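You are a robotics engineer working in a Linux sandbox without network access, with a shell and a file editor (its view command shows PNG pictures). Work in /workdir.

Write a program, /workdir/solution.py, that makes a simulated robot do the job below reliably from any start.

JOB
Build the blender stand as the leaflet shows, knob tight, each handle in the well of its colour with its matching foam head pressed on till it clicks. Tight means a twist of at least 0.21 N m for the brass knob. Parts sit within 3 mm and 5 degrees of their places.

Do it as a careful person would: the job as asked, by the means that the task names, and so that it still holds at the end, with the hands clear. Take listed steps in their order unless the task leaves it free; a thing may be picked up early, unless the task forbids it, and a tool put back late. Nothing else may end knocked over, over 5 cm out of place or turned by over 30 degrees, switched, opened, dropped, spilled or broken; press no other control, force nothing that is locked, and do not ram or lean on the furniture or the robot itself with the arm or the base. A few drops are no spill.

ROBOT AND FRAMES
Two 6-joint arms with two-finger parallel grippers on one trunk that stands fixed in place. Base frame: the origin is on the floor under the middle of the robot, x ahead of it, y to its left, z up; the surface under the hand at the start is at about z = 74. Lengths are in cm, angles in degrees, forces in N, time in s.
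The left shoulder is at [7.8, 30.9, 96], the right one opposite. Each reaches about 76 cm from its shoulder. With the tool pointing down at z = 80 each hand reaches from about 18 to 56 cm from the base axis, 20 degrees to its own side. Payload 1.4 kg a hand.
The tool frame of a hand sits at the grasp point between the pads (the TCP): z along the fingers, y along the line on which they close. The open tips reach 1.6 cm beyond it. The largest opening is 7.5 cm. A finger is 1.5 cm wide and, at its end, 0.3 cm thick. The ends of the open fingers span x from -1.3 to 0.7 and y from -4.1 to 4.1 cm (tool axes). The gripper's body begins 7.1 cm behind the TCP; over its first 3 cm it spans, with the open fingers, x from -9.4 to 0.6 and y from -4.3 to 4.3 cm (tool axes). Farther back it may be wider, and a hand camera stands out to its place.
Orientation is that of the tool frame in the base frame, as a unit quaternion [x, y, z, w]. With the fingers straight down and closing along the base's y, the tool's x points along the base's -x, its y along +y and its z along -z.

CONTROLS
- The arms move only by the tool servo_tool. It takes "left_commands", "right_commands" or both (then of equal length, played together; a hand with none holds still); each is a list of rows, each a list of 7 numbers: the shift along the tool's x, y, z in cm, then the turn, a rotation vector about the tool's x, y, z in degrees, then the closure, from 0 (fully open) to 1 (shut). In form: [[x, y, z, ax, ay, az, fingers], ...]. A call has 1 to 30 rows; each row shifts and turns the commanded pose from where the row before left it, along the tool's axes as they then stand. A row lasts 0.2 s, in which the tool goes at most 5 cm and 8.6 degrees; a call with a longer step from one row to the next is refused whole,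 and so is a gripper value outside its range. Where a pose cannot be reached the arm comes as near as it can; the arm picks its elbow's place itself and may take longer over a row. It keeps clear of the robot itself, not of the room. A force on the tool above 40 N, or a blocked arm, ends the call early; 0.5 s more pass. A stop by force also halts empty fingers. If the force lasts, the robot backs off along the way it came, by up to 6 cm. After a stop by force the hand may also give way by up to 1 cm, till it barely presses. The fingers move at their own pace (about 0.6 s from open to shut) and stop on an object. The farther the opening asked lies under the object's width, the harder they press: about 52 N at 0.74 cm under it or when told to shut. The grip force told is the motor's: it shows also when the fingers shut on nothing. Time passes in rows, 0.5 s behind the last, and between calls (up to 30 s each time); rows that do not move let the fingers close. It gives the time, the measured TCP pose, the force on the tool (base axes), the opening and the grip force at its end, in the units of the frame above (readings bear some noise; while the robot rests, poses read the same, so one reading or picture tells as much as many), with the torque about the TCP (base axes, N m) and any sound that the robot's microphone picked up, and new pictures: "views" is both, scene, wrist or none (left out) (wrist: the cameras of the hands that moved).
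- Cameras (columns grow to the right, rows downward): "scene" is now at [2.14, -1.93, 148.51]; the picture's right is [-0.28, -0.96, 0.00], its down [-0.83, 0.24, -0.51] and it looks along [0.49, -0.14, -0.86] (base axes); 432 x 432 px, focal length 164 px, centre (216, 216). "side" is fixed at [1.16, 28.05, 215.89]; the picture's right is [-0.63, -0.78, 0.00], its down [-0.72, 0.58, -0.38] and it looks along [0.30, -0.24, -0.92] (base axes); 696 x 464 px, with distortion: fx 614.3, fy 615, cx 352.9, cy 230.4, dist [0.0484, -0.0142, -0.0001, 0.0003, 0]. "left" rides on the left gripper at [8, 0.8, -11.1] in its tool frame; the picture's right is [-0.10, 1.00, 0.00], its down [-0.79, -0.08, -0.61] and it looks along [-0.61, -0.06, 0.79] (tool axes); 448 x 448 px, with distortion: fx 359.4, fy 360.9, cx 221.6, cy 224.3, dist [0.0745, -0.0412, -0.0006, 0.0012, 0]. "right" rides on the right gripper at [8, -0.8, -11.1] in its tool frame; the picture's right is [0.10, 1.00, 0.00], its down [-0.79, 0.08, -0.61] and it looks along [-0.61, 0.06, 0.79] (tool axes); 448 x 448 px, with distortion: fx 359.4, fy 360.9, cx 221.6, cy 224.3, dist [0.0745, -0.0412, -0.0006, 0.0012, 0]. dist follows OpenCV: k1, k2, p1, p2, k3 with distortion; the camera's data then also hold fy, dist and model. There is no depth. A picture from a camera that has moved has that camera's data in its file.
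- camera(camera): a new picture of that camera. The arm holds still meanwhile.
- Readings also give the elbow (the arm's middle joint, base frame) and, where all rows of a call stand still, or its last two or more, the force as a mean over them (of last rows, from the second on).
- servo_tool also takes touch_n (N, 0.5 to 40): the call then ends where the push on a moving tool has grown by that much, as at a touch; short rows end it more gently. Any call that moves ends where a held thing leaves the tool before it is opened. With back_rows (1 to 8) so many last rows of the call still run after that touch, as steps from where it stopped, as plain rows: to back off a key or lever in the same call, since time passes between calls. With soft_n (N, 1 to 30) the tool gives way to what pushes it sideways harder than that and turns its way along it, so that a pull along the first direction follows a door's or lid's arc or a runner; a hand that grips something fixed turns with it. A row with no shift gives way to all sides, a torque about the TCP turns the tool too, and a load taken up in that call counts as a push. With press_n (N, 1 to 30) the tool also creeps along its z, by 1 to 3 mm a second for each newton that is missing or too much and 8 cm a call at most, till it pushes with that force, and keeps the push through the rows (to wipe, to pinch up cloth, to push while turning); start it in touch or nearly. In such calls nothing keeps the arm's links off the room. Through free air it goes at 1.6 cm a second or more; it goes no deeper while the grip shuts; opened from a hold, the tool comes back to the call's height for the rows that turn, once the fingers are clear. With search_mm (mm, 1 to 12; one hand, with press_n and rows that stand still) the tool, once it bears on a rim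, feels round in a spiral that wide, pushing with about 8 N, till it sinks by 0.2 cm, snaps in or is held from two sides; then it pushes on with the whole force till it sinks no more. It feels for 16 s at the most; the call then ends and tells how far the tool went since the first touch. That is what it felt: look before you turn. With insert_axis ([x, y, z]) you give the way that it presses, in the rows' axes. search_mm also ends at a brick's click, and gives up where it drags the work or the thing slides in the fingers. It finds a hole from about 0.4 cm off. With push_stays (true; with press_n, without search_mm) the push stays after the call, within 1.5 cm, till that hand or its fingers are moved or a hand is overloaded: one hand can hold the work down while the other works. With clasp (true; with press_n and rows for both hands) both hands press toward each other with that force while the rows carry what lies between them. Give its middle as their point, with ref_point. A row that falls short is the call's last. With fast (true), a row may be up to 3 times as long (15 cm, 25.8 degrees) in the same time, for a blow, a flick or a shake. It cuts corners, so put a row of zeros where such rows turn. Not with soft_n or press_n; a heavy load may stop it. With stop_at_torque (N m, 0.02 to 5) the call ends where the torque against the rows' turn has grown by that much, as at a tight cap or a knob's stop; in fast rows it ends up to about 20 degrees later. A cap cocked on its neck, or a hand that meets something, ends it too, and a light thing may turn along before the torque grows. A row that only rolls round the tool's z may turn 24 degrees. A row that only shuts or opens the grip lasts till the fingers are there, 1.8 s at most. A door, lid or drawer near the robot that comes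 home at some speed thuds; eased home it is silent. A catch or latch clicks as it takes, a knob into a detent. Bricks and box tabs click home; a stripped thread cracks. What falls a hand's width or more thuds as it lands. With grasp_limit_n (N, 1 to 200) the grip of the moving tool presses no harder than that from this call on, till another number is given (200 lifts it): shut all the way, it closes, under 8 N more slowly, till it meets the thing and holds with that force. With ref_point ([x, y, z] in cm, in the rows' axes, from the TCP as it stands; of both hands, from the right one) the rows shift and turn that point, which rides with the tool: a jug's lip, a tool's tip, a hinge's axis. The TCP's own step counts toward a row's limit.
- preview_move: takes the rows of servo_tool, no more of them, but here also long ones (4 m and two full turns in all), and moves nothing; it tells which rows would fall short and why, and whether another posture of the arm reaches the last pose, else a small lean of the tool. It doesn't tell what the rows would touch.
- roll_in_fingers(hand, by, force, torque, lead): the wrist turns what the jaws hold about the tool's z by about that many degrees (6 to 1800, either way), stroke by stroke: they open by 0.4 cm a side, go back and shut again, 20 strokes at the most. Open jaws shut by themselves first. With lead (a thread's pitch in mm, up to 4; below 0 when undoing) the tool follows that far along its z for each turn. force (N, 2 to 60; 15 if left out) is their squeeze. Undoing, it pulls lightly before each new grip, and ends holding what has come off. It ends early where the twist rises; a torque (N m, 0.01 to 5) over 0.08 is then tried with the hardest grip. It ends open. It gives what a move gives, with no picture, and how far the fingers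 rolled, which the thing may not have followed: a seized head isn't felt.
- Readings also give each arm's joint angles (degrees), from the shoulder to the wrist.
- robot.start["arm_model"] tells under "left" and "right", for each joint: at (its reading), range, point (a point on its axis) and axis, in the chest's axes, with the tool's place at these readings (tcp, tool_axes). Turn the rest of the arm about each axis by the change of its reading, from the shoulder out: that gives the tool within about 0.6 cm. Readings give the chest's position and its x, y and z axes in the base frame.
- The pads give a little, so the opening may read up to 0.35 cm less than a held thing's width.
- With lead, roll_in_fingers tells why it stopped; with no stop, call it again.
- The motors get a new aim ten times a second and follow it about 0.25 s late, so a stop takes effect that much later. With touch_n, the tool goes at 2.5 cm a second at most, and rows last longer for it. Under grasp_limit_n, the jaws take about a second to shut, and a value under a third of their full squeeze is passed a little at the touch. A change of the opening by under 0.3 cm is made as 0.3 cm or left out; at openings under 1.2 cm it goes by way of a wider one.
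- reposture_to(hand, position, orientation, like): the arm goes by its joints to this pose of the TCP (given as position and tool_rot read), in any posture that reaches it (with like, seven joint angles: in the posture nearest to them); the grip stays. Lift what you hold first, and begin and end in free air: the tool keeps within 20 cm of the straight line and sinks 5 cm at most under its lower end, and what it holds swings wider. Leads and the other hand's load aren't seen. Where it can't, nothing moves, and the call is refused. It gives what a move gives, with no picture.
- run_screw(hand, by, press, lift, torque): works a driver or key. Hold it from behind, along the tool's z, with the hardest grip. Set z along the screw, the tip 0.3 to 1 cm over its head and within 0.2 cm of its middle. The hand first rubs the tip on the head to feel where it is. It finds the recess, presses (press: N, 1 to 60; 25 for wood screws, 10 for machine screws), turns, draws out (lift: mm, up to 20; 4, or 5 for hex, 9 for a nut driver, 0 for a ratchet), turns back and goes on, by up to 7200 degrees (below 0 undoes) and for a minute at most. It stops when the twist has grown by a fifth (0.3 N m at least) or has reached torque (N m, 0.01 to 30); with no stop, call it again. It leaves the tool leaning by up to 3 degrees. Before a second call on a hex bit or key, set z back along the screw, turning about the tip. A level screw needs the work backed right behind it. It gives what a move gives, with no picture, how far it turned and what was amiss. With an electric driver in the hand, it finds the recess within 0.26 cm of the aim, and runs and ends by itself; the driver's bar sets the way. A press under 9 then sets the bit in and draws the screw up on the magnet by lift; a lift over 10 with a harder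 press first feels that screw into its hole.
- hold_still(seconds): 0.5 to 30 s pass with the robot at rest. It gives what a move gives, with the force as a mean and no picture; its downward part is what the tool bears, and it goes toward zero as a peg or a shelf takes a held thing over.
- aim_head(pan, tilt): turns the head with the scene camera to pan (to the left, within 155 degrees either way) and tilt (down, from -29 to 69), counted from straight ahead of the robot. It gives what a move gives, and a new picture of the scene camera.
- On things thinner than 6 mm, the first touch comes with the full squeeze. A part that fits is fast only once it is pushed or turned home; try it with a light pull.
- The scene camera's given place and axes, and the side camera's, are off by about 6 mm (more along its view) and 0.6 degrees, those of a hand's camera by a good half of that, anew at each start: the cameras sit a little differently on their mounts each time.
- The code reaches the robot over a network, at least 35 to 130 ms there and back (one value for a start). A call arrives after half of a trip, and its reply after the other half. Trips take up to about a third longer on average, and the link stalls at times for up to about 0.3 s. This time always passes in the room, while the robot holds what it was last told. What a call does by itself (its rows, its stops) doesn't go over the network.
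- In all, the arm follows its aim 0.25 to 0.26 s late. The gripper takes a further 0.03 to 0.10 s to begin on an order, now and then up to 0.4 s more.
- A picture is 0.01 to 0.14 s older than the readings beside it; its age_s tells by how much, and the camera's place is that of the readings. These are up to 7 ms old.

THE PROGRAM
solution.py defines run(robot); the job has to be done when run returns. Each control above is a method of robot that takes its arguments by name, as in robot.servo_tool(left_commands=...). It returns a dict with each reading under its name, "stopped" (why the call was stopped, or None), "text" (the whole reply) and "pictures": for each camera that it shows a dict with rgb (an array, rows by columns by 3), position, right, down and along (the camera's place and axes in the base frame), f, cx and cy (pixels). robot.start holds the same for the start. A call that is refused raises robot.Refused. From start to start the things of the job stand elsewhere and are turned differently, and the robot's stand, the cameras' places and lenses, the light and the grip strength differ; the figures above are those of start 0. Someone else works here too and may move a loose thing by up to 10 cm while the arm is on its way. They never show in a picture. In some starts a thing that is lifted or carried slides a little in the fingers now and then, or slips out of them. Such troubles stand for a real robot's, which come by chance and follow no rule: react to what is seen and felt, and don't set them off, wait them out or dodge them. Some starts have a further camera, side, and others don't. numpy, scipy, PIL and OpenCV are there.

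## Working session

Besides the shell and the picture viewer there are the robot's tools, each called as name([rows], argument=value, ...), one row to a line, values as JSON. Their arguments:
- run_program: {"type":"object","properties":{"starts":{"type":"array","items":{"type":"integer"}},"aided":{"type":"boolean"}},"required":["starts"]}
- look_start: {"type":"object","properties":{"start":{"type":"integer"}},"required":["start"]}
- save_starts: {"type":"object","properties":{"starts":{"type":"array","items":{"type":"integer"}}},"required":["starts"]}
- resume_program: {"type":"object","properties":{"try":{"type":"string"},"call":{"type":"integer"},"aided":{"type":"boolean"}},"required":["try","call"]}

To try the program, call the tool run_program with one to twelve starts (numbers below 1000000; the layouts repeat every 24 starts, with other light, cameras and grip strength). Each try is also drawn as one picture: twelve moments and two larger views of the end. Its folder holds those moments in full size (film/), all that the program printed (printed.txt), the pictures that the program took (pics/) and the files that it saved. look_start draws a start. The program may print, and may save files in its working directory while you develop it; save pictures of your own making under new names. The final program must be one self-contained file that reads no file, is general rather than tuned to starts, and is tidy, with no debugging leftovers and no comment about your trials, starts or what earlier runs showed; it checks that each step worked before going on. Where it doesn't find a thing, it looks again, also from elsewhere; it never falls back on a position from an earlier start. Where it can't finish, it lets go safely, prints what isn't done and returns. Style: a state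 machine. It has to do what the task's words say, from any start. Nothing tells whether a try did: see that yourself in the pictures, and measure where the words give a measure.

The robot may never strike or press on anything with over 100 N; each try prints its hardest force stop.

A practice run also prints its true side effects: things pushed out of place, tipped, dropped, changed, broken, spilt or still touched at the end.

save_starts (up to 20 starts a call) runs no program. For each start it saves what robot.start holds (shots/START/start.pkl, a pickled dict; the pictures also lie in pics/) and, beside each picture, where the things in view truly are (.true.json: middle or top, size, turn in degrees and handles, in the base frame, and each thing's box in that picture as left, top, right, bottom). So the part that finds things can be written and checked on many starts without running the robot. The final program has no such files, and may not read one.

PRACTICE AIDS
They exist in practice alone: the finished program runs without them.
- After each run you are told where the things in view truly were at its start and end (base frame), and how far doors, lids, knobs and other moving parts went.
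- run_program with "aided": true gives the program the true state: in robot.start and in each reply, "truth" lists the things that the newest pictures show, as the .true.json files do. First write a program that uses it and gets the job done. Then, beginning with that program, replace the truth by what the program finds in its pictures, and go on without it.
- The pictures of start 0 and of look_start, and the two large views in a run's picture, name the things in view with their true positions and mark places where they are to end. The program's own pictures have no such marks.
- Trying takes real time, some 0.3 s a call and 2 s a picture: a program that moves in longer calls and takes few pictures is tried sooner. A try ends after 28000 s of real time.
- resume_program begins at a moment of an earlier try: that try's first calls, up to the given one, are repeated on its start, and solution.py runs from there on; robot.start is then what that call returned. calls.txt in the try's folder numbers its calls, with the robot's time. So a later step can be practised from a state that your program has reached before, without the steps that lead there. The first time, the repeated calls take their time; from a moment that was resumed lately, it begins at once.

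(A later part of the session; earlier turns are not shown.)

```bash
cd /workdir && cat src/d_hand.py src/e_parts.py src/f_bench.py
```

```text
# ---------------------------------------------------------------------------------------------- the hand

OPEN = 7.5
PAD, FINGERTIP = 1.1 * Z, 1.6 * Z  # parts are held by the first of these points
PAD_TO_RAIL = 6.7
FINGER_SECTIONS = ((1.6, -0.55, 0.3), (-1.05, -2.9, 1.0), (-3.2, -4.9, 1.9), (-4.7, -9.8, 3.0), (-6.0, -9.8, 3.0))
FINGERS = {side: Shape([Piece([(x, side * y, z) for z, heel, thick in sections for x in (heel, 0.65) for y in (0, thick)])
                        for sections in (FINGER_SECTIONS[:3], FINGER_SECTIONS[2:])]) for side in (1, -1)}
RAIL = Shape([block((-9.4, -4.5, -8.0), (0.65, 4.5, -5.6))])
BACK_OF_HAND = Shape([block((-7.4, -3, -20), (-1.4, 3, -8)), block((-1.4, -1, -12.3), (7.5, 1, -11.1)),
                      block((7, -2, -13.3), (10.1, 2, -10.3))])
FINGER_BALLS = np.array([(x, y, z, r) for z, y, r, xs in (
    (1.4, 0.2, 0.25, (-0.4, 0.45)), (0.3, 0.35, 0.38, (-1.4, -0.5, 0.3)), (-1.0, 0.55, 0.55, (-2.4, -1.2, 0.1)),
    (-2.6, 0.95, 0.9, (-3.7, -2.0, -0.3)), (-4.8, 1.5, 1.35, (-8.6, -6.6, -4.6, -2.6, -0.6))) for x in xs])
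HAND_BALLS = np.array([(x, y, -7.0, 1.3) for x in (-8.4, -5.8, -3.2, -0.6) for y in (-3.3, -1.1, 1.1, 3.3)]
                      + [(-4.4, 0, z, 3.1) for z in (-11, -14.5, -18)] + [(x, 0, -11.7, 1.2) for x in (0, 2, 4, 6)]
                      + [(8.55, y, -11.8, 2.2) for y in (-0.85, 0.85)])


def hand_shapes(tool, gap, whole=True):
    """The shapes of a hand with their poses; its own camera sees only the front part."""
    fingers = [(shape, tool @ pose(side * gap / 2 * Y)) for side, shape in FINGERS.items()]
    return fingers + [(RAIL, tool)] + [(BACK_OF_HAND, tool)] * whole


def hand_balls(gap):
    """Balls (x, y, z, radius) that fill the hand, in its tool frame."""
    finger = FINGER_BALLS + [0, gap / 2, 0, 0]
    return np.vstack([finger, finger * [1, -1, 1, 1], HAND_BALLS])


# ---------------------------------------------------------------------------------------------- the parts

STEPS = ("spacer", "disc", "sleeve", "knob", "handle", "head")
WELL_RING, WELL_DEPTH, POST_TOP, STUD_TOP, COLLAR_TOP, PIN_TOP = 6.2, 0.45, 9.85, 10.95, 7.8, 8.45


def well(colour):
    return about(Z, 45 * COLOURS.index(colour)) @ X * WELL_RING


def petal(colour):
    """The edge of a well's coloured field, where it is clear of the plate's rim."""
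    edge = math.degrees(math.asin(0.3 / 1.74))
    inner, outer = np.linspace(90 + edge, 270 - edge, 8), np.array([-90 - edge, -78, -56, 56, 78, 90 + edge])
    outward = about(Z, np.r_[inner, outer, 90 + edge, -90 - edge]) @ X
    points = (np.r_[[WELL_RING] * 8, [7.94] * 6, 7.07, 7.07][:, None] * X
              + np.r_[[1.2] * 8, [1.5] * 6, 1.35, 1.35][:, None] * outward)
    spin = about(Z, heading(well(colour)))
    return Curve(points @ spin.T, outward @ spin.T, Z, colour, 0.9)


def bore(height, facing):
    """The mouth of a square bore."""
    outward = np.repeat(ring(-1.0, 0.0, 4), 6, 0)
    along = np.tile(np.linspace(-0.38, 0.38, 6), 4)[:, None] * np.cross(Z, outward)
    return Curve(height * Z - 0.52 * outward + along, outward, facing * Z, "bright", 0.9)


def handle_shape(colour):
    return Shape([lathed([(0.55, 0), (0.68, 0.15), (0.68, 5.5)], colour),
                  lathed([(0.68, 5.5), (1.26, 6.3), (1.26, 7.68), (1.16, COLLAR_TOP)], colour),
                  lathed([(0.36, COLLAR_TOP), (0.36, PIN_TOP - 0.33), (0.27, PIN_TOP - 0.12), (0.08, PIN_TOP)], "trim", 12)],
                 sheen=0.35)


def head_shape(colour):
    dome = [(1.4, 0.5), (1.4, 0.95), (1.31, 1.35), (1.1, 1.73), (0.78, 2.04), (0.38, 2.24), (0.01, 2.3)]
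    return Shape([lathed(dome, colour, 24), lathed([(1.44, 0), (1.44, 0.55)], "trim")],
                 [circle(1.43, 0.55, colour, 48), circle(1.38, 0, colour, 32, facing=-1),
                  circle(0.42, 0, "bright", 16, hole=True, facing=-1)])


PLATE = Shape([lathed([(9.5, -1.8), (9.5, 0)])],
              [petal(c) for c in COLOURS] + [circle(0.75, 0, c, 10, well(c), hole=True) for c in COLOURS]
              + [circle(9.5, 0, "bright", 80)])
FIELDS = {c: Shape([Piece(np.vstack([petal(c).points, petal(c).points - 0.1 * Z, unit(well(c)) * 9.5]))]) for c in COLOURS}
POST = Shape([Piece([(x * half, y * half, z) for half, z in ((0.5, 0), (0.5, POST_TOP - 0.35), (0.35, POST_TOP))
                     for x in (-1, 1) for y in (-1, 1)], "white"),
              lathed([(0.25, POST_TOP), (0.25, STUD_TOP)], "white", 12)])
SPACER = Shape([lathed([(1.4, 0), (1.4, 3.4)], "wood")], [bore(3.4, 1), bore(0, -1)])
SLEEVE = Shape([lathed([(1.1, 0), (1.1, 4.0)], "white")], [bore(4.0, 1), bore(0, -1)])
KNOB = Shape([lathed([(1.48, 0.4), (1.48, 1.55), (1.2, 2.0)], "shining brass"), lathed([(1.0, 0), (1.0, 0.4)])],
             [circle(1.2, 2.0, "shining brass", 48, contrast=0)], sheen=0.5)
DISC = Shape([lathed([(7.5, 0), (7.5, 0.6)], "wood", 72), lathed([(1.6, 0.6), (1.6, 2.4)], "wood")],
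             [bore(2.4, 1)] + [circle(0.75, 0.6, "bright", 14, well(c), hole=True) for c in COLOURS])


def petals_seen(view, plate):
    """The camera's pose mended so that the coloured fields near the plate's rough pose fall on the plate."""
    spots, pixels = [], []
    for colour in COLOURS:
        spot = apply(plate, unit(well(colour)) * 7.65)
        guess = view.project(spot)
        size = np.linalg.norm(view.project(spot + view.pose[:3, 0]) - guess)
        _, _, stats, middles = cv2.connectedComponentsWithStats((view.mask(colour) > 127).astype(np.uint8))
        misses = np.linalg.norm(middles[1:] - guess, axis=1) + 1e3 * (stats[1:, 4] < size ** 2)
        if len(misses) and misses.min() < 2 * size:
            spots.append(unit(well(colour)) * 7.65)
            pixels.append(middles[1 + misses.argmin()])
    if len(spots) < 4:
        return plate

    def misses(step):
        return np.r_[(view.project(apply(nudged(plate, step), spots)) - pixels).ravel() / 2, step / [2, 2, 2, 4, 4, 6]]

    return nudged(plate, least_squares(misses, np.zeros(6), loss="cauchy").x)


class Part:
    """A loose part, round about its z axis.

    Its profile runs from the middle of its foot to that of its top: radius, height, and whether the stretch up to
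    there is of its material. It is taken at the height grip, and may be set down by lean from upright. Its seat is
    given in the plate's frame; from entry above that it may touch its mates, the things it goes onto.
    """

    def __init__(self, name, material, shape, profile, grip, lean, seat, entry, mates, square=False):
        self.name, self.material, self.shape, self.profile = name, material, shape, np.array(profile, float)
        self.grip, self.lean, self.seat, self.entry, self.mates, self.square = grip, lean, seat, entry, mates, square
        self.kind = name.split()[-1]
        self.step = STEPS.index(self.kind)
        self.radius, self.height = self.profile[:, :2].max(0)
        self.width = 2 * self.radius_at(grip)
        self.pose, self.last_seen, self.keyed = None, None, not square
        self.seated = self.fast = False  # seen in its seat; screwed or snapped on, so that it must not be lifted
        stations = []
        for low, high in zip(self.profile, self.profile[1:]):
            side = (high - low)[:2]
            count = math.ceil(np.linalg.norm(side) / max(1.3, self.radius / 2))
            for share in (np.arange(count) + 0.5) / count:
                r, z = low[:2] + side * share
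                stations.append((r, z, *unit([side[1], -side[0]]), r * np.linalg.norm(side) / count, high[2]))
        self.stations = np.array(stations)

    @property
    def middle(self):
        return apply(self.pose, self.height / 2 * Z)

    @property
    def outline(self):
        """Its shape without what depends on its spin."""
        return Shape(self.shape.pieces) if self.square else self.shape

    @property
    def known_shape(self):
        return self.shape if self.keyed else self.outline

    @property
    def reversible(self):
        return self.name in ("spacer", "sleeve")

    def lose(self):
        """It is no longer where it was."""
        if self.pose is not None:
            self.pose, self.last_seen = None, self.middle

    def fills(self, gap):
        """Whether fingers that are shut to a gap may be holding it."""
        return self.width - (1.5 if self.kind == "head" else 0.8) < gap < self.width + 0.4

    def radius_at(self, height):
        return np.interp(height, self.profile[1:-1, 1], self.profile[1:-1, 0])

    def depth(self, axes):
        """How far its lowest point lies under the middle of its foot when its axis points that way."""
        rise = np.asarray(axes)[..., 2:]
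        return (self.profile[:, 0] * np.sqrt(np.maximum(1 - rise ** 2, 0)) - self.profile[:, 1] * rise).max(-1)

    def stances(self):
        """Its pose, and the same end for end if that makes no odds."""
        return [self.pose] + [self.pose @ pose(self.height * Z, about(X, 180))] * self.reversible

    def drop(self, dip):
        """How far above its seat the post's tip stops a hand whose fingers dip so much (their z in the base frame)."""
        above = STUD_TOP + 0.5 - self.seat[2] - self.grip - (PAD_TO_RAIL / np.maximum(-dip, 0.1))
        return np.maximum(above, 0) * self.square

    def balls(self, place):
        """Balls (x, y, z, radius) that cover it."""
        if self.name == "disc":
            balls = np.insert(np.vstack([ring(6.5, 0.3, 24), ring(4, 0.3, 12), [[0, 0, 1]]]), 3, 1.2, axis=1)
        else:
            heights = np.linspace(0.7, self.height - 0.7, math.ceil(self.height))
            balls = np.c_[heights[:, None] * Z, self.radius_at(heights)]
        return np.c_[apply(place, balls[:, :3]), balls[:, 3]]


def tube(radius, height):
    return [(0, 0, 0), (0.58, 0, 0), (radius, 0, 1), (radius, height, 1), (0.58, height, 1), (0, height, 0)]


def all_parts():
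    """The loose parts, in the leaflet's order."""
    disc = [(0, 0, 1), (7.5, 0, 1), (7.5, 0.6, 1), (1.6, 0.601, 1), (1.6, 2.4, 1), (0, 2.4, 1)]
    knob = [(0, 0, 1), (1.48, 0, 1), (1.48, 1.95, 1), (0, 1.95, 1)]
    handle = [(0, 0, 1), (0.68, 0, 1), (0.68, 5.5, 1), (1.25, 6.3, 1), (1.25, 7.8, 1), (0.4, 7.8, 1), (0, PIN_TOP, 0)]
    head = [(0, 0, 0), (0.45, 0, 0), (1.44, 0, 1), (1.42, 0.55, 0), (1.38, 1.1, 1), (1.1, 1.73, 1), (0.55, 2.18, 1), (0, 2.3, 1)]
    parts = [Part("spacer", "wood", SPACER, tube(1.4, 3.4), 2.3, 15, 0 * Z, STUD_TOP, ("post",), True),
             Part("disc", "wood", DISC, disc, 1.85, 0, 3.4 * Z, STUD_TOP - 3.4, ("post",), True),
             Part("sleeve", "white", SLEEVE, tube(1.1, 4.0), 2.6, 10, 5.8 * Z, STUD_TOP - 5.8, ("post",), True),
             Part("knob", "brass", KNOB, knob, 1.1, 25, 9.8 * Z, STUD_TOP - 9.8, ("post", "sleeve"))]
    parts += [Part(f"{c} handle", c, handle_shape(c), handle, 6.9, 0, well(c) - WELL_DEPTH * Z, 4 + WELL_DEPTH, ())
              for c in COLOURS]
    parts += [Part(f"{c} head", c, head_shape(c), head, 0.9, 25, well(c) + (COLLAR_TOP - WELL_DEPTH) * Z,
                   PIN_TOP - COLLAR_TOP, (f"{c} handle",)) for c in COLOURS]
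    return {part.name: part for part in parts}


# ---------------------------------------------------------------------------------------------- the bench

MAP_LOW, MAP_HIGH, MAP_STEP = np.array([-30.0, -56.0]), np.array([30.0, 56.0]), 0.4
RACK_TOP, CLOTH_TOP, UNKNOWN_TOP = 77.0, 79.0, 86.0
RACK_HALF = np.array([1.6, 10.3])
RACK = Shape([block((*-RACK_HALF, MAT_TOP - RACK_TOP), (*RACK_HALF, 0))])
BAR_FRONT, BAR_TOP = 16.5, 85.5  # the robot's own front bar
BAR = Shape([block((0, -45, TABLE_TOP), (BAR_FRONT, 45, BAR_TOP))])


def layers(views, points, kind):
    """A mask at some points as each picture has it, and whether that picture shows them."""
    pixels = [view.project(points) for view in views]
    return (np.array([sample(view.mask(kind), p) for view, p in zip(views, pixels)]),
            np.array([sample(view.free, p) > 0.99 for view, p in zip(views, pixels)]))


def agreed(views, points, kind):
    values, shown = layers(views, points, kind)
    return (values * shown).sum(0) / (shown.sum(0) + 0.2)


class Bench:
    """What stands on the table. Its maps lie in the frame in which the plate was first seen."""

    def __init__(self, plate):
        self.frame, self.plate, self.parts = plate, plate, all_parts()
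        self.mat = np.array([[-22.0, -34.0], [12.0, 34.0]])
        self.leaflet = plate @ pose([13, 0, TABLE_TOP - PLATE_TOP], about(Y, 28))
        self.clutter, self.racks = [(UNKNOWN_TOP, np.zeros(self.level(0).shape[:2]))], []

    def seat(self, part):
        return self.plate @ pose(part.seat)

    def move_stand(self, plate):
        """The plate has slid on the mat, with all that is on it."""
        for part in self.parts.values():
            if part.pose is not None and self.over_seat(part, part.pose):
                part.pose = plate @ inverse(self.plate) @ part.pose
        self.plate = plate

    def level(self, height):
        return apply(self.frame, level_grid(MAP_LOW, MAP_HIGH, height - self.frame[2, 3], MAP_STEP))

    def local(self, points):
        return apply(inverse(self.frame), points)

    def within_mat(self, points):
        """How far inside the mat's edge points lie."""
        p = self.local(points)[..., :2]
        return np.minimum(p - self.mat[0], self.mat[1] - p).min(-1)

    def floor(self, points, reach=0.0):
        """The height of what is under some points, or within a reach of them: the stand, the mat or the table."""
        out = np.linalg.norm(np.asarray(points)[..., :2] - self.plate[:2, 3], axis=-1) - reach
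        return np.select([(out < 7.5) & self.parts["disc"].seated, out < 9.5, self.within_mat(points) > -reach],
                         [DISC_TOP, PLATE_TOP, MAT_TOP], TABLE_TOP)

    def over_seat(self, part, place):
        """Whether a part at a pose stands in or on its seat, though maybe not all the way down."""
        miss = apply(inverse(self.seat(part)), apply(place, part.height / 2 * Z))
        return np.hypot(*miss[:2]) < 0.7 and slope_of(place) < 15 and miss[2] > 0

    def find_mat(self, views):
        light = ramp(agreed(views, self.level(MAT_TOP), "bright"), 0.3, 0.55)
        middle = np.rint(-MAP_LOW / MAP_STEP).astype(int)
        self.mat = np.zeros((2, 2))
        for axis, band in enumerate((light[:, middle[1] - 65:middle[1] + 65].T, light[middle[0] - 40:middle[0] + 25])):
            rise = np.convolve(np.median(band, 0), [1, 1, 0, -1, -1], "same")[3:-3]
            places = MAP_LOW[axis] + MAP_STEP * (np.arange(len(rise)) + 3)
            self.mat[:, axis] = places[(rise * (places < -10.5)).argmin()], places[(rise * (places > 10.5)).argmax()]

    def find_leaflet(self, views):
        """The leaning sheet behind the mat is the plane on which the pictures agree about its drawings."""
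        across, up = np.meshgrid(np.arange(-36, 36, 0.4), np.arange(1, 17, 0.4))
        sheet = np.stack([0 * up, across, up], -1)

        def place(x):
            return self.frame @ pose([x[0], 0, TABLE_TOP - self.frame[2, 3]], about(Z, x[2]) @ about(Y, x[1]))

        def discord(x):
            values, shown = layers(views, apply(place(x), sheet[:, 50:-50]), "drawing")
            mean = (values * shown).sum(0) / np.maximum(shown.sum(0), 1)
            return ((values - mean) ** 2 * shown).sum() / max((values ** 2 * shown).sum(), 1e-6)

        x = min(([self.mat[1, 0] + gap, 28, yaw] for gap in range(1, 12) for yaw in (-8, 0, 8)), key=discord)
        x = minimize(discord, x, method="Nelder-Mead",
                     options={"initial_simplex": x + np.r_[np.zeros((1, 3)), np.diag([0.6, 3, 3])], "xatol": 0.1}).x
        drawn = (agreed(views, apply(place(x), sheet), "drawing") > 0.4).sum(0)
        spread = np.cumsum(drawn) / max(drawn.sum(), 1)
        ends = across[0, np.searchsorted(spread, [0.03, 0.97]).clip(0, len(spread) - 1)]
        self.leaflet = place(x) @ pose(ends.mean() * Y)

    def find_racks(self, views):
        """The two racks are the bars of wood that stand out most from the mat."""
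        points, self.racks = self.level(RACK_TOP), []
        wood = agreed(views, points - 0.2 * Z, "wood") * agreed(views, points - 0.2 * Z, "bright")
        fill = (cv2.blur(wood, (51, 7)) - cv2.blur(wood, (51, 21))) * (self.within_mat(points) > 2)
        while len(self.racks) < 2 and fill.max() > 0.08:
            row, column = np.unravel_index(fill.argmax(), fill.shape)
            self.racks.append((RACK, pose(points[row, column], self.frame[:3, :3])))
            log("rack", self.local(points[row, column]), fill.max())  # dev
            fill[max(row - 9, 0):row + 10] = 0

    def find_cloth(self, views):
        """The cloth is a wide patch of colour beside the mat that belongs to no part."""
        points = self.level(76.5)
        taken = (agreed(views, points, "drawing") > 0.6) & (self.within_mat(points) < 0)
        taken &= (self.local(points)[..., 0] > self.mat[0, 0]) & (self.to_leaflet(points) > 1)
        for x, y, radius, _ in self.columns():
            taken &= np.hypot(points[..., 0] - x, points[..., 1] - y) > radius + 0.8
        taken = cv2.morphologyEx(taken.astype(np.uint8), cv2.MORPH_CLOSE, np.ones((3, 3), np.uint8))
        taken = cv2.morphologyEx(taken, cv2.MORPH_OPEN, np.ones((13, 13), np.uint8))
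        self.clutter = [(CLOTH_TOP, cv2.distanceTransform(1 - taken, cv2.DIST_L2, 5) * MAP_STEP - 0.4)]

    def oddness(self, view):
        """How much each pixel is colourless, and yet unlike the mat or the table that should be seen there."""
        pixels = np.indices(view.size[::-1] // 4)[::-1].reshape(2, -1).T * 4 + 1.5
        inward = self.within_mat(view.on_level(pixels, MAT_TOP)).reshape(view.size[::-1] // 4)
        inward = cv2.resize(inward, view.free.shape[::-1])
        _, saturation, raw = view.hsv()
        value = cv2.morphologyEx(raw, cv2.MORPH_CLOSE, np.ones((3, 3), np.uint8))
        odd = np.zeros_like(value)
        for region in (inward > 0.4, inward < -0.8):
            region = region & (view.free > 0)
            if region.any():
                usual = cv2.medianBlur(np.where(region, value, np.median(value[region])).clip(1, 255).astype(np.uint8), 51)
                odd += region * ramp(abs(np.log((value + 50) / (usual + 50.0))), 0.05, 0.25)
        return as_bytes(odd * ramp(saturation * raw, 35, 20))

    def to_leaflet(self, points):
        p = apply(inverse(self.leaflet), points)
        outside = np.stack([-p[..., 0], abs(p[..., 1]) - 22, p[..., 2] - 31], -1)
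        return np.linalg.norm(np.maximum(outside, 0), axis=-1) + np.minimum(outside.max(-1), 0)

    def allow_for(self, part):
        """A part may lean on the leaflet, but can't lie within it."""
        self.leaflet = self.leaflet @ pose(np.clip(part.width / 2 - self.to_leaflet(part.middle), 0, 2) * X)

    def columns(self, skip=()):
        """Upright columns (x, y, radius, top) that cover the stand and the parts."""
        x, y, z = self.plate[:3, 3]
        out = [(x, y, 9.5, z)] + [(x, y, 0.7, z + 9.9), (x, y, 0.3, z + 11)] * ("post" not in skip)
        for part in self.parts.values():
            if part.pose is None or part.name in skip:
                continue
            slope = math.sqrt(max(1 - part.pose[2, 2] ** 2, 0))
            if part.name == "disc":
                rings = [(7.5, 0.6), (1.6, 2.4)]
            elif slope * part.height < 0.7:
                rings = [(part.radius, part.height if part.pose[2, 2] > 0 else 0)]
            else:
                rings = [(part.radius_at(h), h) for h in np.linspace(0.4, part.height - 0.6, math.ceil(part.height))]
            for radius, height in rings:
                x, y, z = apply(part.pose, height * Z)
                out.append((x, y, radius, z + radius * slope))
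        return np.array(out)

    def clearance(self, centres, radii, skip=(), floor=True):
        """For each set of balls the least room they have from everything on the table, seen from above."""
        room = self.to_leaflet(centres)
        if floor:
            height = centres[..., 2] - np.where(self.within_mat(centres) > -0.5, MAT_TOP, TABLE_TOP)
            room = np.minimum(room, height + np.maximum(radii / 2, 0.5))
        cells = np.clip((self.local(centres)[..., :2] - MAP_LOW) / MAP_STEP + 0.5, 0, (MAP_HIGH - MAP_LOW) / MAP_STEP - 1)
        things = [(field[cells[..., 0].astype(int), cells[..., 1].astype(int)], top) for top, field in self.clutter]
        things += [(from_edge(*np.moveaxis(abs(apply(inverse(place), centres)[..., :2]) - RACK_HALF, -1, 0)), RACK_TOP)
                   for _, place in self.racks]
        low, high = centres.reshape(-1, 3).min(0) - 7, centres.reshape(-1, 3).max(0) + 7
        things += [(np.hypot(centres[..., 0] - x, centres[..., 1] - y) - radius, top)
                   for x, y, radius, top in self.columns(skip)
                   if top > low[2] and low[0] - radius < x < high[0] + radius and low[1] - radius < y < high[1] + radius]
        for aside, top in things:
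            room = np.minimum(room, from_edge(aside, centres[..., 2] - top))
        return (room - radii).min(-1)

    def hiders(self, skip=()):
        return [(POST, self.plate)] * ("post" not in skip) + [(PLATE, self.plate), (BAR, pose())] + self.racks + [
            (part.shape, part.pose) for part in self.parts.values() if part.pose is not None and part.name not in skip]
```

```bash
cd /workdir && cat src/g_find.py src/g_measure.py
```

```text
# ---------------------------------------------------------------------------------------------- finding the parts

SURE = 0.72  # a likeness that leaves no doubt


def dot(a, b):
    return (a * b).sum(-1, keepdims=True)


def rim_of(part, feet, axes, sight, side):
    """Points round the outline of a part at each of many poses, and the outward directions there."""
    angles = np.radians(np.arange(15, 360, 30))[:, None]
    outward = np.cos(angles) * side + np.sin(angles) * np.cross(sight, side)
    radial = unit(outward - dot(outward, axes) * axes)
    corner = (dot(outward, axes) * part.profile[:, 1] + dot(outward, radial) * part.profile[:, 0]).argmax(-1)
    rim = feet + axes * part.profile[corner, 1:2] + radial * part.profile[corner, :1]
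    walls = part.stations[(part.stations[:, 2] > 0.9) & (part.stations[:, 0] > part.radius / 3)]
    for sign in (1, -1):
        rim = np.concatenate([rim, feet + axes * walls[:, 1:2] + sign * side * walls[:, :1]], 1)
        outward = np.concatenate([outward, sign * side + 0 * walls[:, :1]], 1)
    return rim, outward


def likeness_in(view, part, feet, axes):
    """How well a picture shows a part at each of many poses, and how much of it is in view there.

    A coloured part has to fill its outline and no more. The white one is told by its edges and its shading.
    """
    feet, axes, white = feet[:, None], axes[:, None], part.material == "white"
    sight = unit(feet + axes * part.height / 2 - view.eye)
    side = unit(np.cross(axes, sight) + 1e-6)
    rim, outward = rim_of(part, feet, axes, sight, side)
    gap = 0.2 if white else 0.25 + part.radius / 30
    outside = view.project(rim + gap * outward)
    shown = sample(view.free, outside)
    count = 12 if white else 6
    r, z, across, along, area, coloured = np.repeat(part.stations, count, 0).T[..., None]
    angles = np.tile(np.arange(0.5, count) * 2 * np.pi / count, len(part.stations))[:, None]
    radial = np.cos(angles) * side + np.sin(angles) * np.cross(axes, side)
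    normals, pixels = radial * across + axes * along, view.project(feet + axes * z + radial * r * (1 if white else 0.85))
    weight = (np.maximum(-dot(normals, sight), 0) * area)[..., 0] * sample(view.free, pixels)

    def mean(values, weights=weight):
        return (values * weights).sum(1) / (weights.sum(1) + 1e-6)

    mask = view.mask(part.material)
    if white:
        value = view.mask("value")
        step = np.log((sample(value, view.project(rim - gap * outward)) + 0.08) / (sample(value, outside) + 0.08))
        seen, lit = 255 * sample(value, pixels), (0.6 + 0.4 * normals[..., 2]) * coloured[:, 0]
        bright, seen, lit = mean(seen), seen - mean(seen)[:, None], lit - mean(lit)[:, None]
        shading = mean(seen * lit) / np.sqrt((mean(seen ** 2) + (0.08 * bright) ** 2) * mean(lit ** 2) + 1e-6)
        score = (0.6 * shading + 0.5 * mean(np.tanh(abs(step) / 0.15), shown)) * mean(sample(mask, pixels))
        return score * ramp(bright, 50, 80), shown.mean(1)
    seen = sample(mask, pixels)
    behind_wood = sample(view.mask("wood"), pixels) * (1 - seen) * (part.kind == "handle")
    body = mean(1 - abs(seen - coloured[:, 0]), weight * (1 - 0.75 * behind_wood)) * ramp(mean(seen), 0, 0.2)
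    return body * (1 - mean(sample(mask, outside), shown)), shown.mean(1)


def likeness(views, part, feet, axes):
    """The same over several pictures; a near one counts more."""
    total, weights = 0, 1e-3
    for view in views:
        score, shown = likeness_in(view, part, feet, axes)
        weight = ramp(shown, 0.4, 1) * 30 / np.linalg.norm(feet - view.eye, axis=1)
        total, weights = total + score * weight, weights + weight
    return total / (weights + 0.12)


def on_bore(view, part, place):
    """A part's pose shifted onto the mouth of its bore in a picture, and how dark that is against all of its rim."""
    height = part.height * (apply(inverse(place), view.eye)[2] > 0)
    shifts = level_grid((-0.5, -0.5), (0.51, 0.51), 0, 0.05).reshape(-1, 1, 3)
    light = np.array([sample(view.mask("bright"), view.project(apply(place, ring(radius, height, 16) + shifts)))
                      for radius in (0.3, 0.5, 0.72, 0.9)])
    best = (light[2:] - light[:2]).sum((0, 2)).argmax()
    return place @ pose(shifts[best, 0]), 1 - light[0, best].mean() / (np.sort(light[2:, best].max(0))[1] + 1e-6)


def bore_seen(views, part, place):
    """Whether some pictures show the mouth of a part's bore."""
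    middle = apply(place, part.height / 2 * Z)
    darks = [on_bore(view, part, place)[1] for view in views if abs(unit(view.eye - middle) @ place[:3, 2]) > 0.5]
    log("  bore", darks)  # dev
    return max(darks, default=0) > 0.15


def best_views(views, point, count):
    """The nearest pictures that show a point."""
    showing = [view for view in views if sample(view.free, view.project(point[None])) > 0.99]
    return sorted(showing, key=lambda view: np.linalg.norm(view.eye - point))[:count]


def seeds(bench, views, part, near=None):
    """Spots where the pictures agree on a part's material, just above the table or at its top if it stands."""
    spots = []
    for height in (0.9, part.height - 0.8) if part.height > 3 else (0.9,):
        points = bench.level(0)
        points[..., 2] = np.maximum(bench.floor(points), MAT_TOP) + height
        allowed = (bench.local(points)[..., 0] > bench.mat[0, 0] - 5) & (bench.to_leaflet(points) > -0.5)
        if near is not None:
            allowed &= np.linalg.norm(points[..., :2] - near[:2], axis=-1) < 14
        field = agreed(views, points, "odd" if part.material == "white" else part.material)
        size = max(0.5, part.radius / 2) / MAP_STEP
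        field = (cv2.GaussianBlur(field, (0, 0), size) - 0.8 * cv2.GaussianBlur(field, (0, 0), 3.5 * size)) * allowed
        peaks = (field >= cv2.dilate(field, np.ones((7, 7)))) & (field > 0.04)
        spots += list(points[peaks][np.argsort(-field[peaks])[:12 if part.material in ("white", "wood") else 6]])
    return spots


def rest(bench, part, middles, axes):
    """The feet of a part that rests on what is under given middles."""
    feet = middles - axes * part.height / 2
    feet[:, 2] = bench.floor(middles) + part.depth(axes)
    return feet


def polish(bench, views, part, foot, axis, spread):
    """A random search near a pose: spread gives its steps along the table, upward, and of the axis."""
    rng = np.random.default_rng(0)
    middle = foot + axis * part.height / 2
    for scale in (1, 0.7, 0.45, 0.3):
        noise = rng.normal(size=(120, 6)) * np.array(spread)[[0, 0, 1, 2, 2, 2]] * scale
        noise[0] = 0
        middles, axes = middle + noise[:, :3], unit(axis + noise[:, 3:])
        feet = middles - axes * part.height / 2
        feet[:, 2] = np.maximum(feet[:, 2], bench.floor(middles, -1.5) + part.depth(axes) - 0.15)
        feet[:, 2] = np.minimum(feet[:, 2], bench.floor(middles, 1.5) + part.depth(axes) + 0.15)
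        scores = likeness(views, part, feet, axes)
        best = scores.argmax()
        middle, axis = feet[best] + axes[best] * part.height / 2, axes[best]
    return scores[best], feet[best], axis


def search_at(bench, views, part, seed, slopes):
    """The likeliest pose of a part through a spot, with its axis at one of some slopes from upright."""
    views = best_views(views, seed, 5)
    axes = np.vstack([about(Z, np.arange(0, 360, 20 if 0 < slope < 180 else 360)) @ about(Y, slope) @ Z
                      for slope in slopes])
    offsets = level_grid((-0.8, -0.8), (0.9, 0.9), 0, 0.4 if len(axes) < 5 else 0.8).reshape(-1, 3)
    slides = np.arange(-3, 3.1, 1.5) if part.height > 6 and len(axes) > 5 else np.zeros(1)
    a, o, s = np.indices((len(axes), len(offsets), len(slides))).reshape(3, -1)
    feet = rest(bench, part, seed + offsets[o] + axes[a] * slides[s, None], axes[a])
    scores = likeness(views, part, feet, axes[a]) + np.zeros(len(a))
    best = scores.argmax()
    if scores[best] < 0.25:
        return scores[best], feet[best], axes[a[best]]
    return polish(bench, views, part, feet[best], axes[a[best]], (0.3, 0.25, 0.15 * (len(axes) > 1)))


def slopes_of(part):
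    """The slopes from upright at which a part may come to rest."""
    return [] if part.name == "disc" else [45, 90] if part.reversible or part.height > 6 else [45, 90, 135, 180]


def search(bench, views, part, near=None):
    """The likeliest poses of a part in some pictures, as (score, pose), the best first."""
    def weighed(found, doubt):
        _, foot, axis = found
        place, middle = pose(foot, swing(Z, axis)), foot + axis * part.height / 2
        score = np.sum(likeness(best_views(views, middle, 6), part, foot[None], axis[None]))
        room = bench.clearance(middle[None, None], min(part.radius, 0.6), (part.name,), False)
        return score - doubt - 0.3 * (room[0] < -0.3), place

    spots = seeds(bench, views, part, near)
    found = [weighed(search_at(bench, views, part, seed, [0]), 0) for seed in spots]
    if slopes_of(part) and max([score for score, _ in found] + [0]) < SURE:
        found += [weighed(search_at(bench, views, part, seed, slopes_of(part)), 0.04) for seed in spots
                  if seed[2] < bench.floor(seed) + 2]
    return sorted(found, key=lambda option: -option[0])


def unexplained(bench, views, part):
    """The pictures without the other things that might hide a part or pass for it."""
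    others = [(other.shape, other.pose) for other in bench.parts.values() if other is not part
                            and other.pose is not None and part.material in (other.material, "white")]
    if part.material != "white":
        field = [(FIELDS[part.material], bench.plate)] if part.material in FIELDS and not bench.parts["disc"].seated else []
        return [view.without(others + field) for view in views]
    views = [view.without(others + bench.racks + [(PLATE, bench.plate), (POST, bench.plate)]) for view in views]
    for view in views:
        view.masks["odd"] = bench.oddness(view)
    return views


def take_stock(bench, views):
    """Maps the table and finds all parts on it: first the tall ones and those that leave no doubt."""
    bench.find_mat(views)
    bench.find_leaflet(views)
    bench.find_racks(views)
    bench.clutter = []
    parts = sorted(bench.parts.values(), key=lambda part: (part.name == "sleeve", -max(part.height, 2 * part.radius)))
    for least in (SURE, 0.2):
        for part in parts:
            if part.pose is None:
                found = search(bench, unexplained(bench, views, part), part)
                if found and found[0][0] > least:
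                    part.pose = found[0][1]
                    log("found", part.name, found[0][0], part.middle, slope_of(part.pose))  # dev
            if part.name in ("disc", "spacer"):
                bench.find_cloth(views)


# ---------------------------------------------------------------------------------------------- measuring

UNANCHORED = 4.0  # pixels that a picture may be off if only the arm's joints tell where it was taken


def sights_of(bench, views, part):
    return [(view, view.hands + bench.hiders((part.name,))) for view in views]


def darkness(view, place, radii, height, order):
    """The pattern of dark spots that repeats so often round an axis: its phase is order times their angle."""
    points = np.array([ring(radius, height, 96) for radius in radii])
    pixels = view.project(apply(place, points))
    shown = sample(view.free, pixels) > 0.99
    values = sample(view.mask("bright"), pixels)
    values = (values[shown].mean() - values) * shown if shown.any() else 0 * values
    return (values * np.exp(1j * order * np.arctan2(points[..., 1], points[..., 0]))).mean()


def keyed(part, place, views):
    """An upright part's pose spun so that its x axis is square to its bore."""
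    def pattern(radii, height, order):
        return sum(darkness(view, on_bore(view, part, place)[0], radii, height, order) * view.pose[2, 2] ** 4 for view in views)

    spin = math.degrees(np.angle(-pattern((0.56, 0.6, 0.64), part.height, 4))) / 4
    if part.name == "disc":
        spin += wrap(math.degrees(np.angle(pattern((6.0, 6.2, 6.4), 0.6, 8))) / 8 - spin, 45)
    return place @ pose(rotation=about(Z, spin))


def measure(bench, views, part, rough):
    """Fits a loose part to close pictures from its rough pose."""
    sights, shape, place = sights_of(bench, views, part), part.outline, rough
    for spans in ((8, 5, 3), (3, 2)):
        pivot = nudged(place, np.r_[part.height / 2 * Z, 0, 0, 0])
        place = (found := fit(sights, shape, place, pivot, [0.4, 0.4, 0.4, 12, 12, 0.01], spans, 1.0)).pose
    if part.reversible and place[2, 2] < 0:
        place = place @ pose(part.height * Z, about(X, 180))
    floor = bench.floor(place[:3, 3])
    if slope_of(place) < (2 if part.name == "disc" else 9) and abs(place[2, 3] - floor) < 0.35:
        upright = pose(np.r_[apply(place, part.height / 2 * Z)[:2], floor])
        standing = fit(sights, shape, upright, upright, [0.3, 0.3, 0.03, 0.05, 0.05, 0.01], (3, 2), 1.0)
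        if standing.count > 0.9 * found.count:
            place, found = standing.pose, standing
    if part.square and slope_of(place) < 25:
        place = keyed(part, place, views)
        place = fit(sights, part.shape, place, place, [0.05, 0.05, 0.03, 0.1, 0.1, 4], (2.5, 2), 1.0).pose
    return found._replace(pose=place)


def stand_in(bench, views, extra):
    """The sights of the stand in some pictures, and its shape: the plate and what sits on the post."""
    stand, others = PLATE + POST, list(extra)
    for part in bench.parts.values():
        if part.seated and part.square:
            stand += part.shape.placed(inverse(bench.plate) @ part.pose)
        elif part.pose is not None:
            others.append((part.shape, part.pose))
    return [(view, view.hands + others) for view in views], stand


def follow_stand(bench, views, extra):
    """Notes it if some pictures show that the stand has slid or turned."""
    def seen_near(plate):
        sights, stand = stand_in(bench, views, extra)
        return refit(sights, stand, plate, plate, [0.5, 0.5, 0.01, 0.01, 0.01, 3], 2.5)

    for _ in range(3):
        found = seen_near(bench.plate)
        if found.share < 0.55:
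            spots = [spot_plate(view, bench.plate[:2, 3] - 12, bench.plate[:2, 3] + 12) for view in views]
            others = [seen_near(plate) for plate, score in spots if score > 2]
            log("  stand sought", found.share, found.count, [score for _, score in spots], [[f.share, f.count, step_to(bench.plate, f.pose)] for f in others])  # dev
            found = max([found] + [other for other in others if other.share > 0.55], key=lambda option: option.count)
        step = step_to(bench.plate, found.pose) * [1, 1, 0, 0, 0, 1]
        if found.share < 0.45 or found.spread[5, 5] > 0.4 ** 2 or np.hypot(*step[:2]) < 0.3 and abs(step[5]) < 1:
            return
        log("  stand moved", step, found.share, found.count)  # dev
        bench.move_stand(nudged(bench.plate, step))


def anchor(sight, shape, place, target):
    """Mends a camera's pose so that a shape is seen where it is; gives the pixels that it may still be off."""
    found = refit([sight], shape, place, pose(target), [0.2, 0.2, 0.2, 0.4, 0.4, 0.5])
    if found.share < 0.35 or found.count < 15:
        return UNANCHORED
    sight[0].pose = place @ inverse(found.pose) @ sight[0].pose
    return 0.1


def measure_held(bench, arm, views, sigma, slack=0.05):
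    """Notes how a part lies in a hand; sigma is along the tool's axes, at the pads."""
    part, held = arm.load
    sights, pads = sights_of(bench, views, part), arm.tool @ pose(PAD)
    found = refit(sights, part.known_shape, arm.tool @ held, pads, sigma, slack)
    if found.share < 0.68:
        x, z, tilt = (a.ravel() for a in np.meshgrid(np.arange(-1.6, 1.7, 0.4), np.arange(-1.6, 1.7, 0.4), np.arange(-40, 41, 8)))
        slid = pads @ pose(np.c_[x, 0 * x, z], about(Y, tilt)) @ pose(-PAD) @ held
        scores = likeness(views, part, slid[:, :3, 3], slid[:, :3, 2]) - 0.03 * np.hypot(np.hypot(x, z), tilt / 20)
        for start in slid[np.argsort(-scores)[:2]]:
            other = fit(sights, part.known_shape, start, pads, [0.3, 0.15, 0.3, 2, 8, 2], (10, 6, 3, 2), slack)
            log("  slid?", step_to(arm.tool @ held, other.pose), other.share, other.count, "was", found.share, found.count)  # dev
            if other.share > 0.6 and other.count > 1.15 * found.count:
                found = other
    if found.share < 0.4:
        show("held", views, part.shape, found.pose)  # dev
        raise Trouble(f"the {part.name} isn't in the hand as it should be")
    arm.load = Load(part, inverse(arm.tool) @ found.pose)
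    return found


def confirm(bench, views, slack, part):
    """Whether anchored pictures show a part in its seat."""
    loose = 0.15 if part.kind in ("handle", "head") else 0.03
    found = refit(sights_of(bench, views, part), part.shape, part.pose, pose(apply(part.pose, part.grip * Z)),
                  [loose, loose, 0.3, 10 * loose, 10 * loose, 2], slack)
    miss = apply(found.pose, part.height / 2 * Z) - apply(bench.seat(part), part.height / 2 * Z)
    log("check", part.name, miss, "slope", slope_of(found.pose), "yaw", wrap(heading(found.pose[:3, 0]) - heading(bench.plate[:3, 0]), 90), "share", found.share, found.count, "sz", found.spread[2, 2] ** 0.5, slack)  # dev
    show("check", views, part.shape, found.pose)  # dev
    if found.share < 0.45 or found.spread[2, 2] > 0.08 ** 2:
        return False
    if abs(miss[2]) > 0.28 or np.hypot(*miss[:2]) > 0.4 or slope_of(found.pose) > 5:
        return False
    part.pose = found.pose if part.kind in ("disc", "handle", "head") else part.pose
    return True
```

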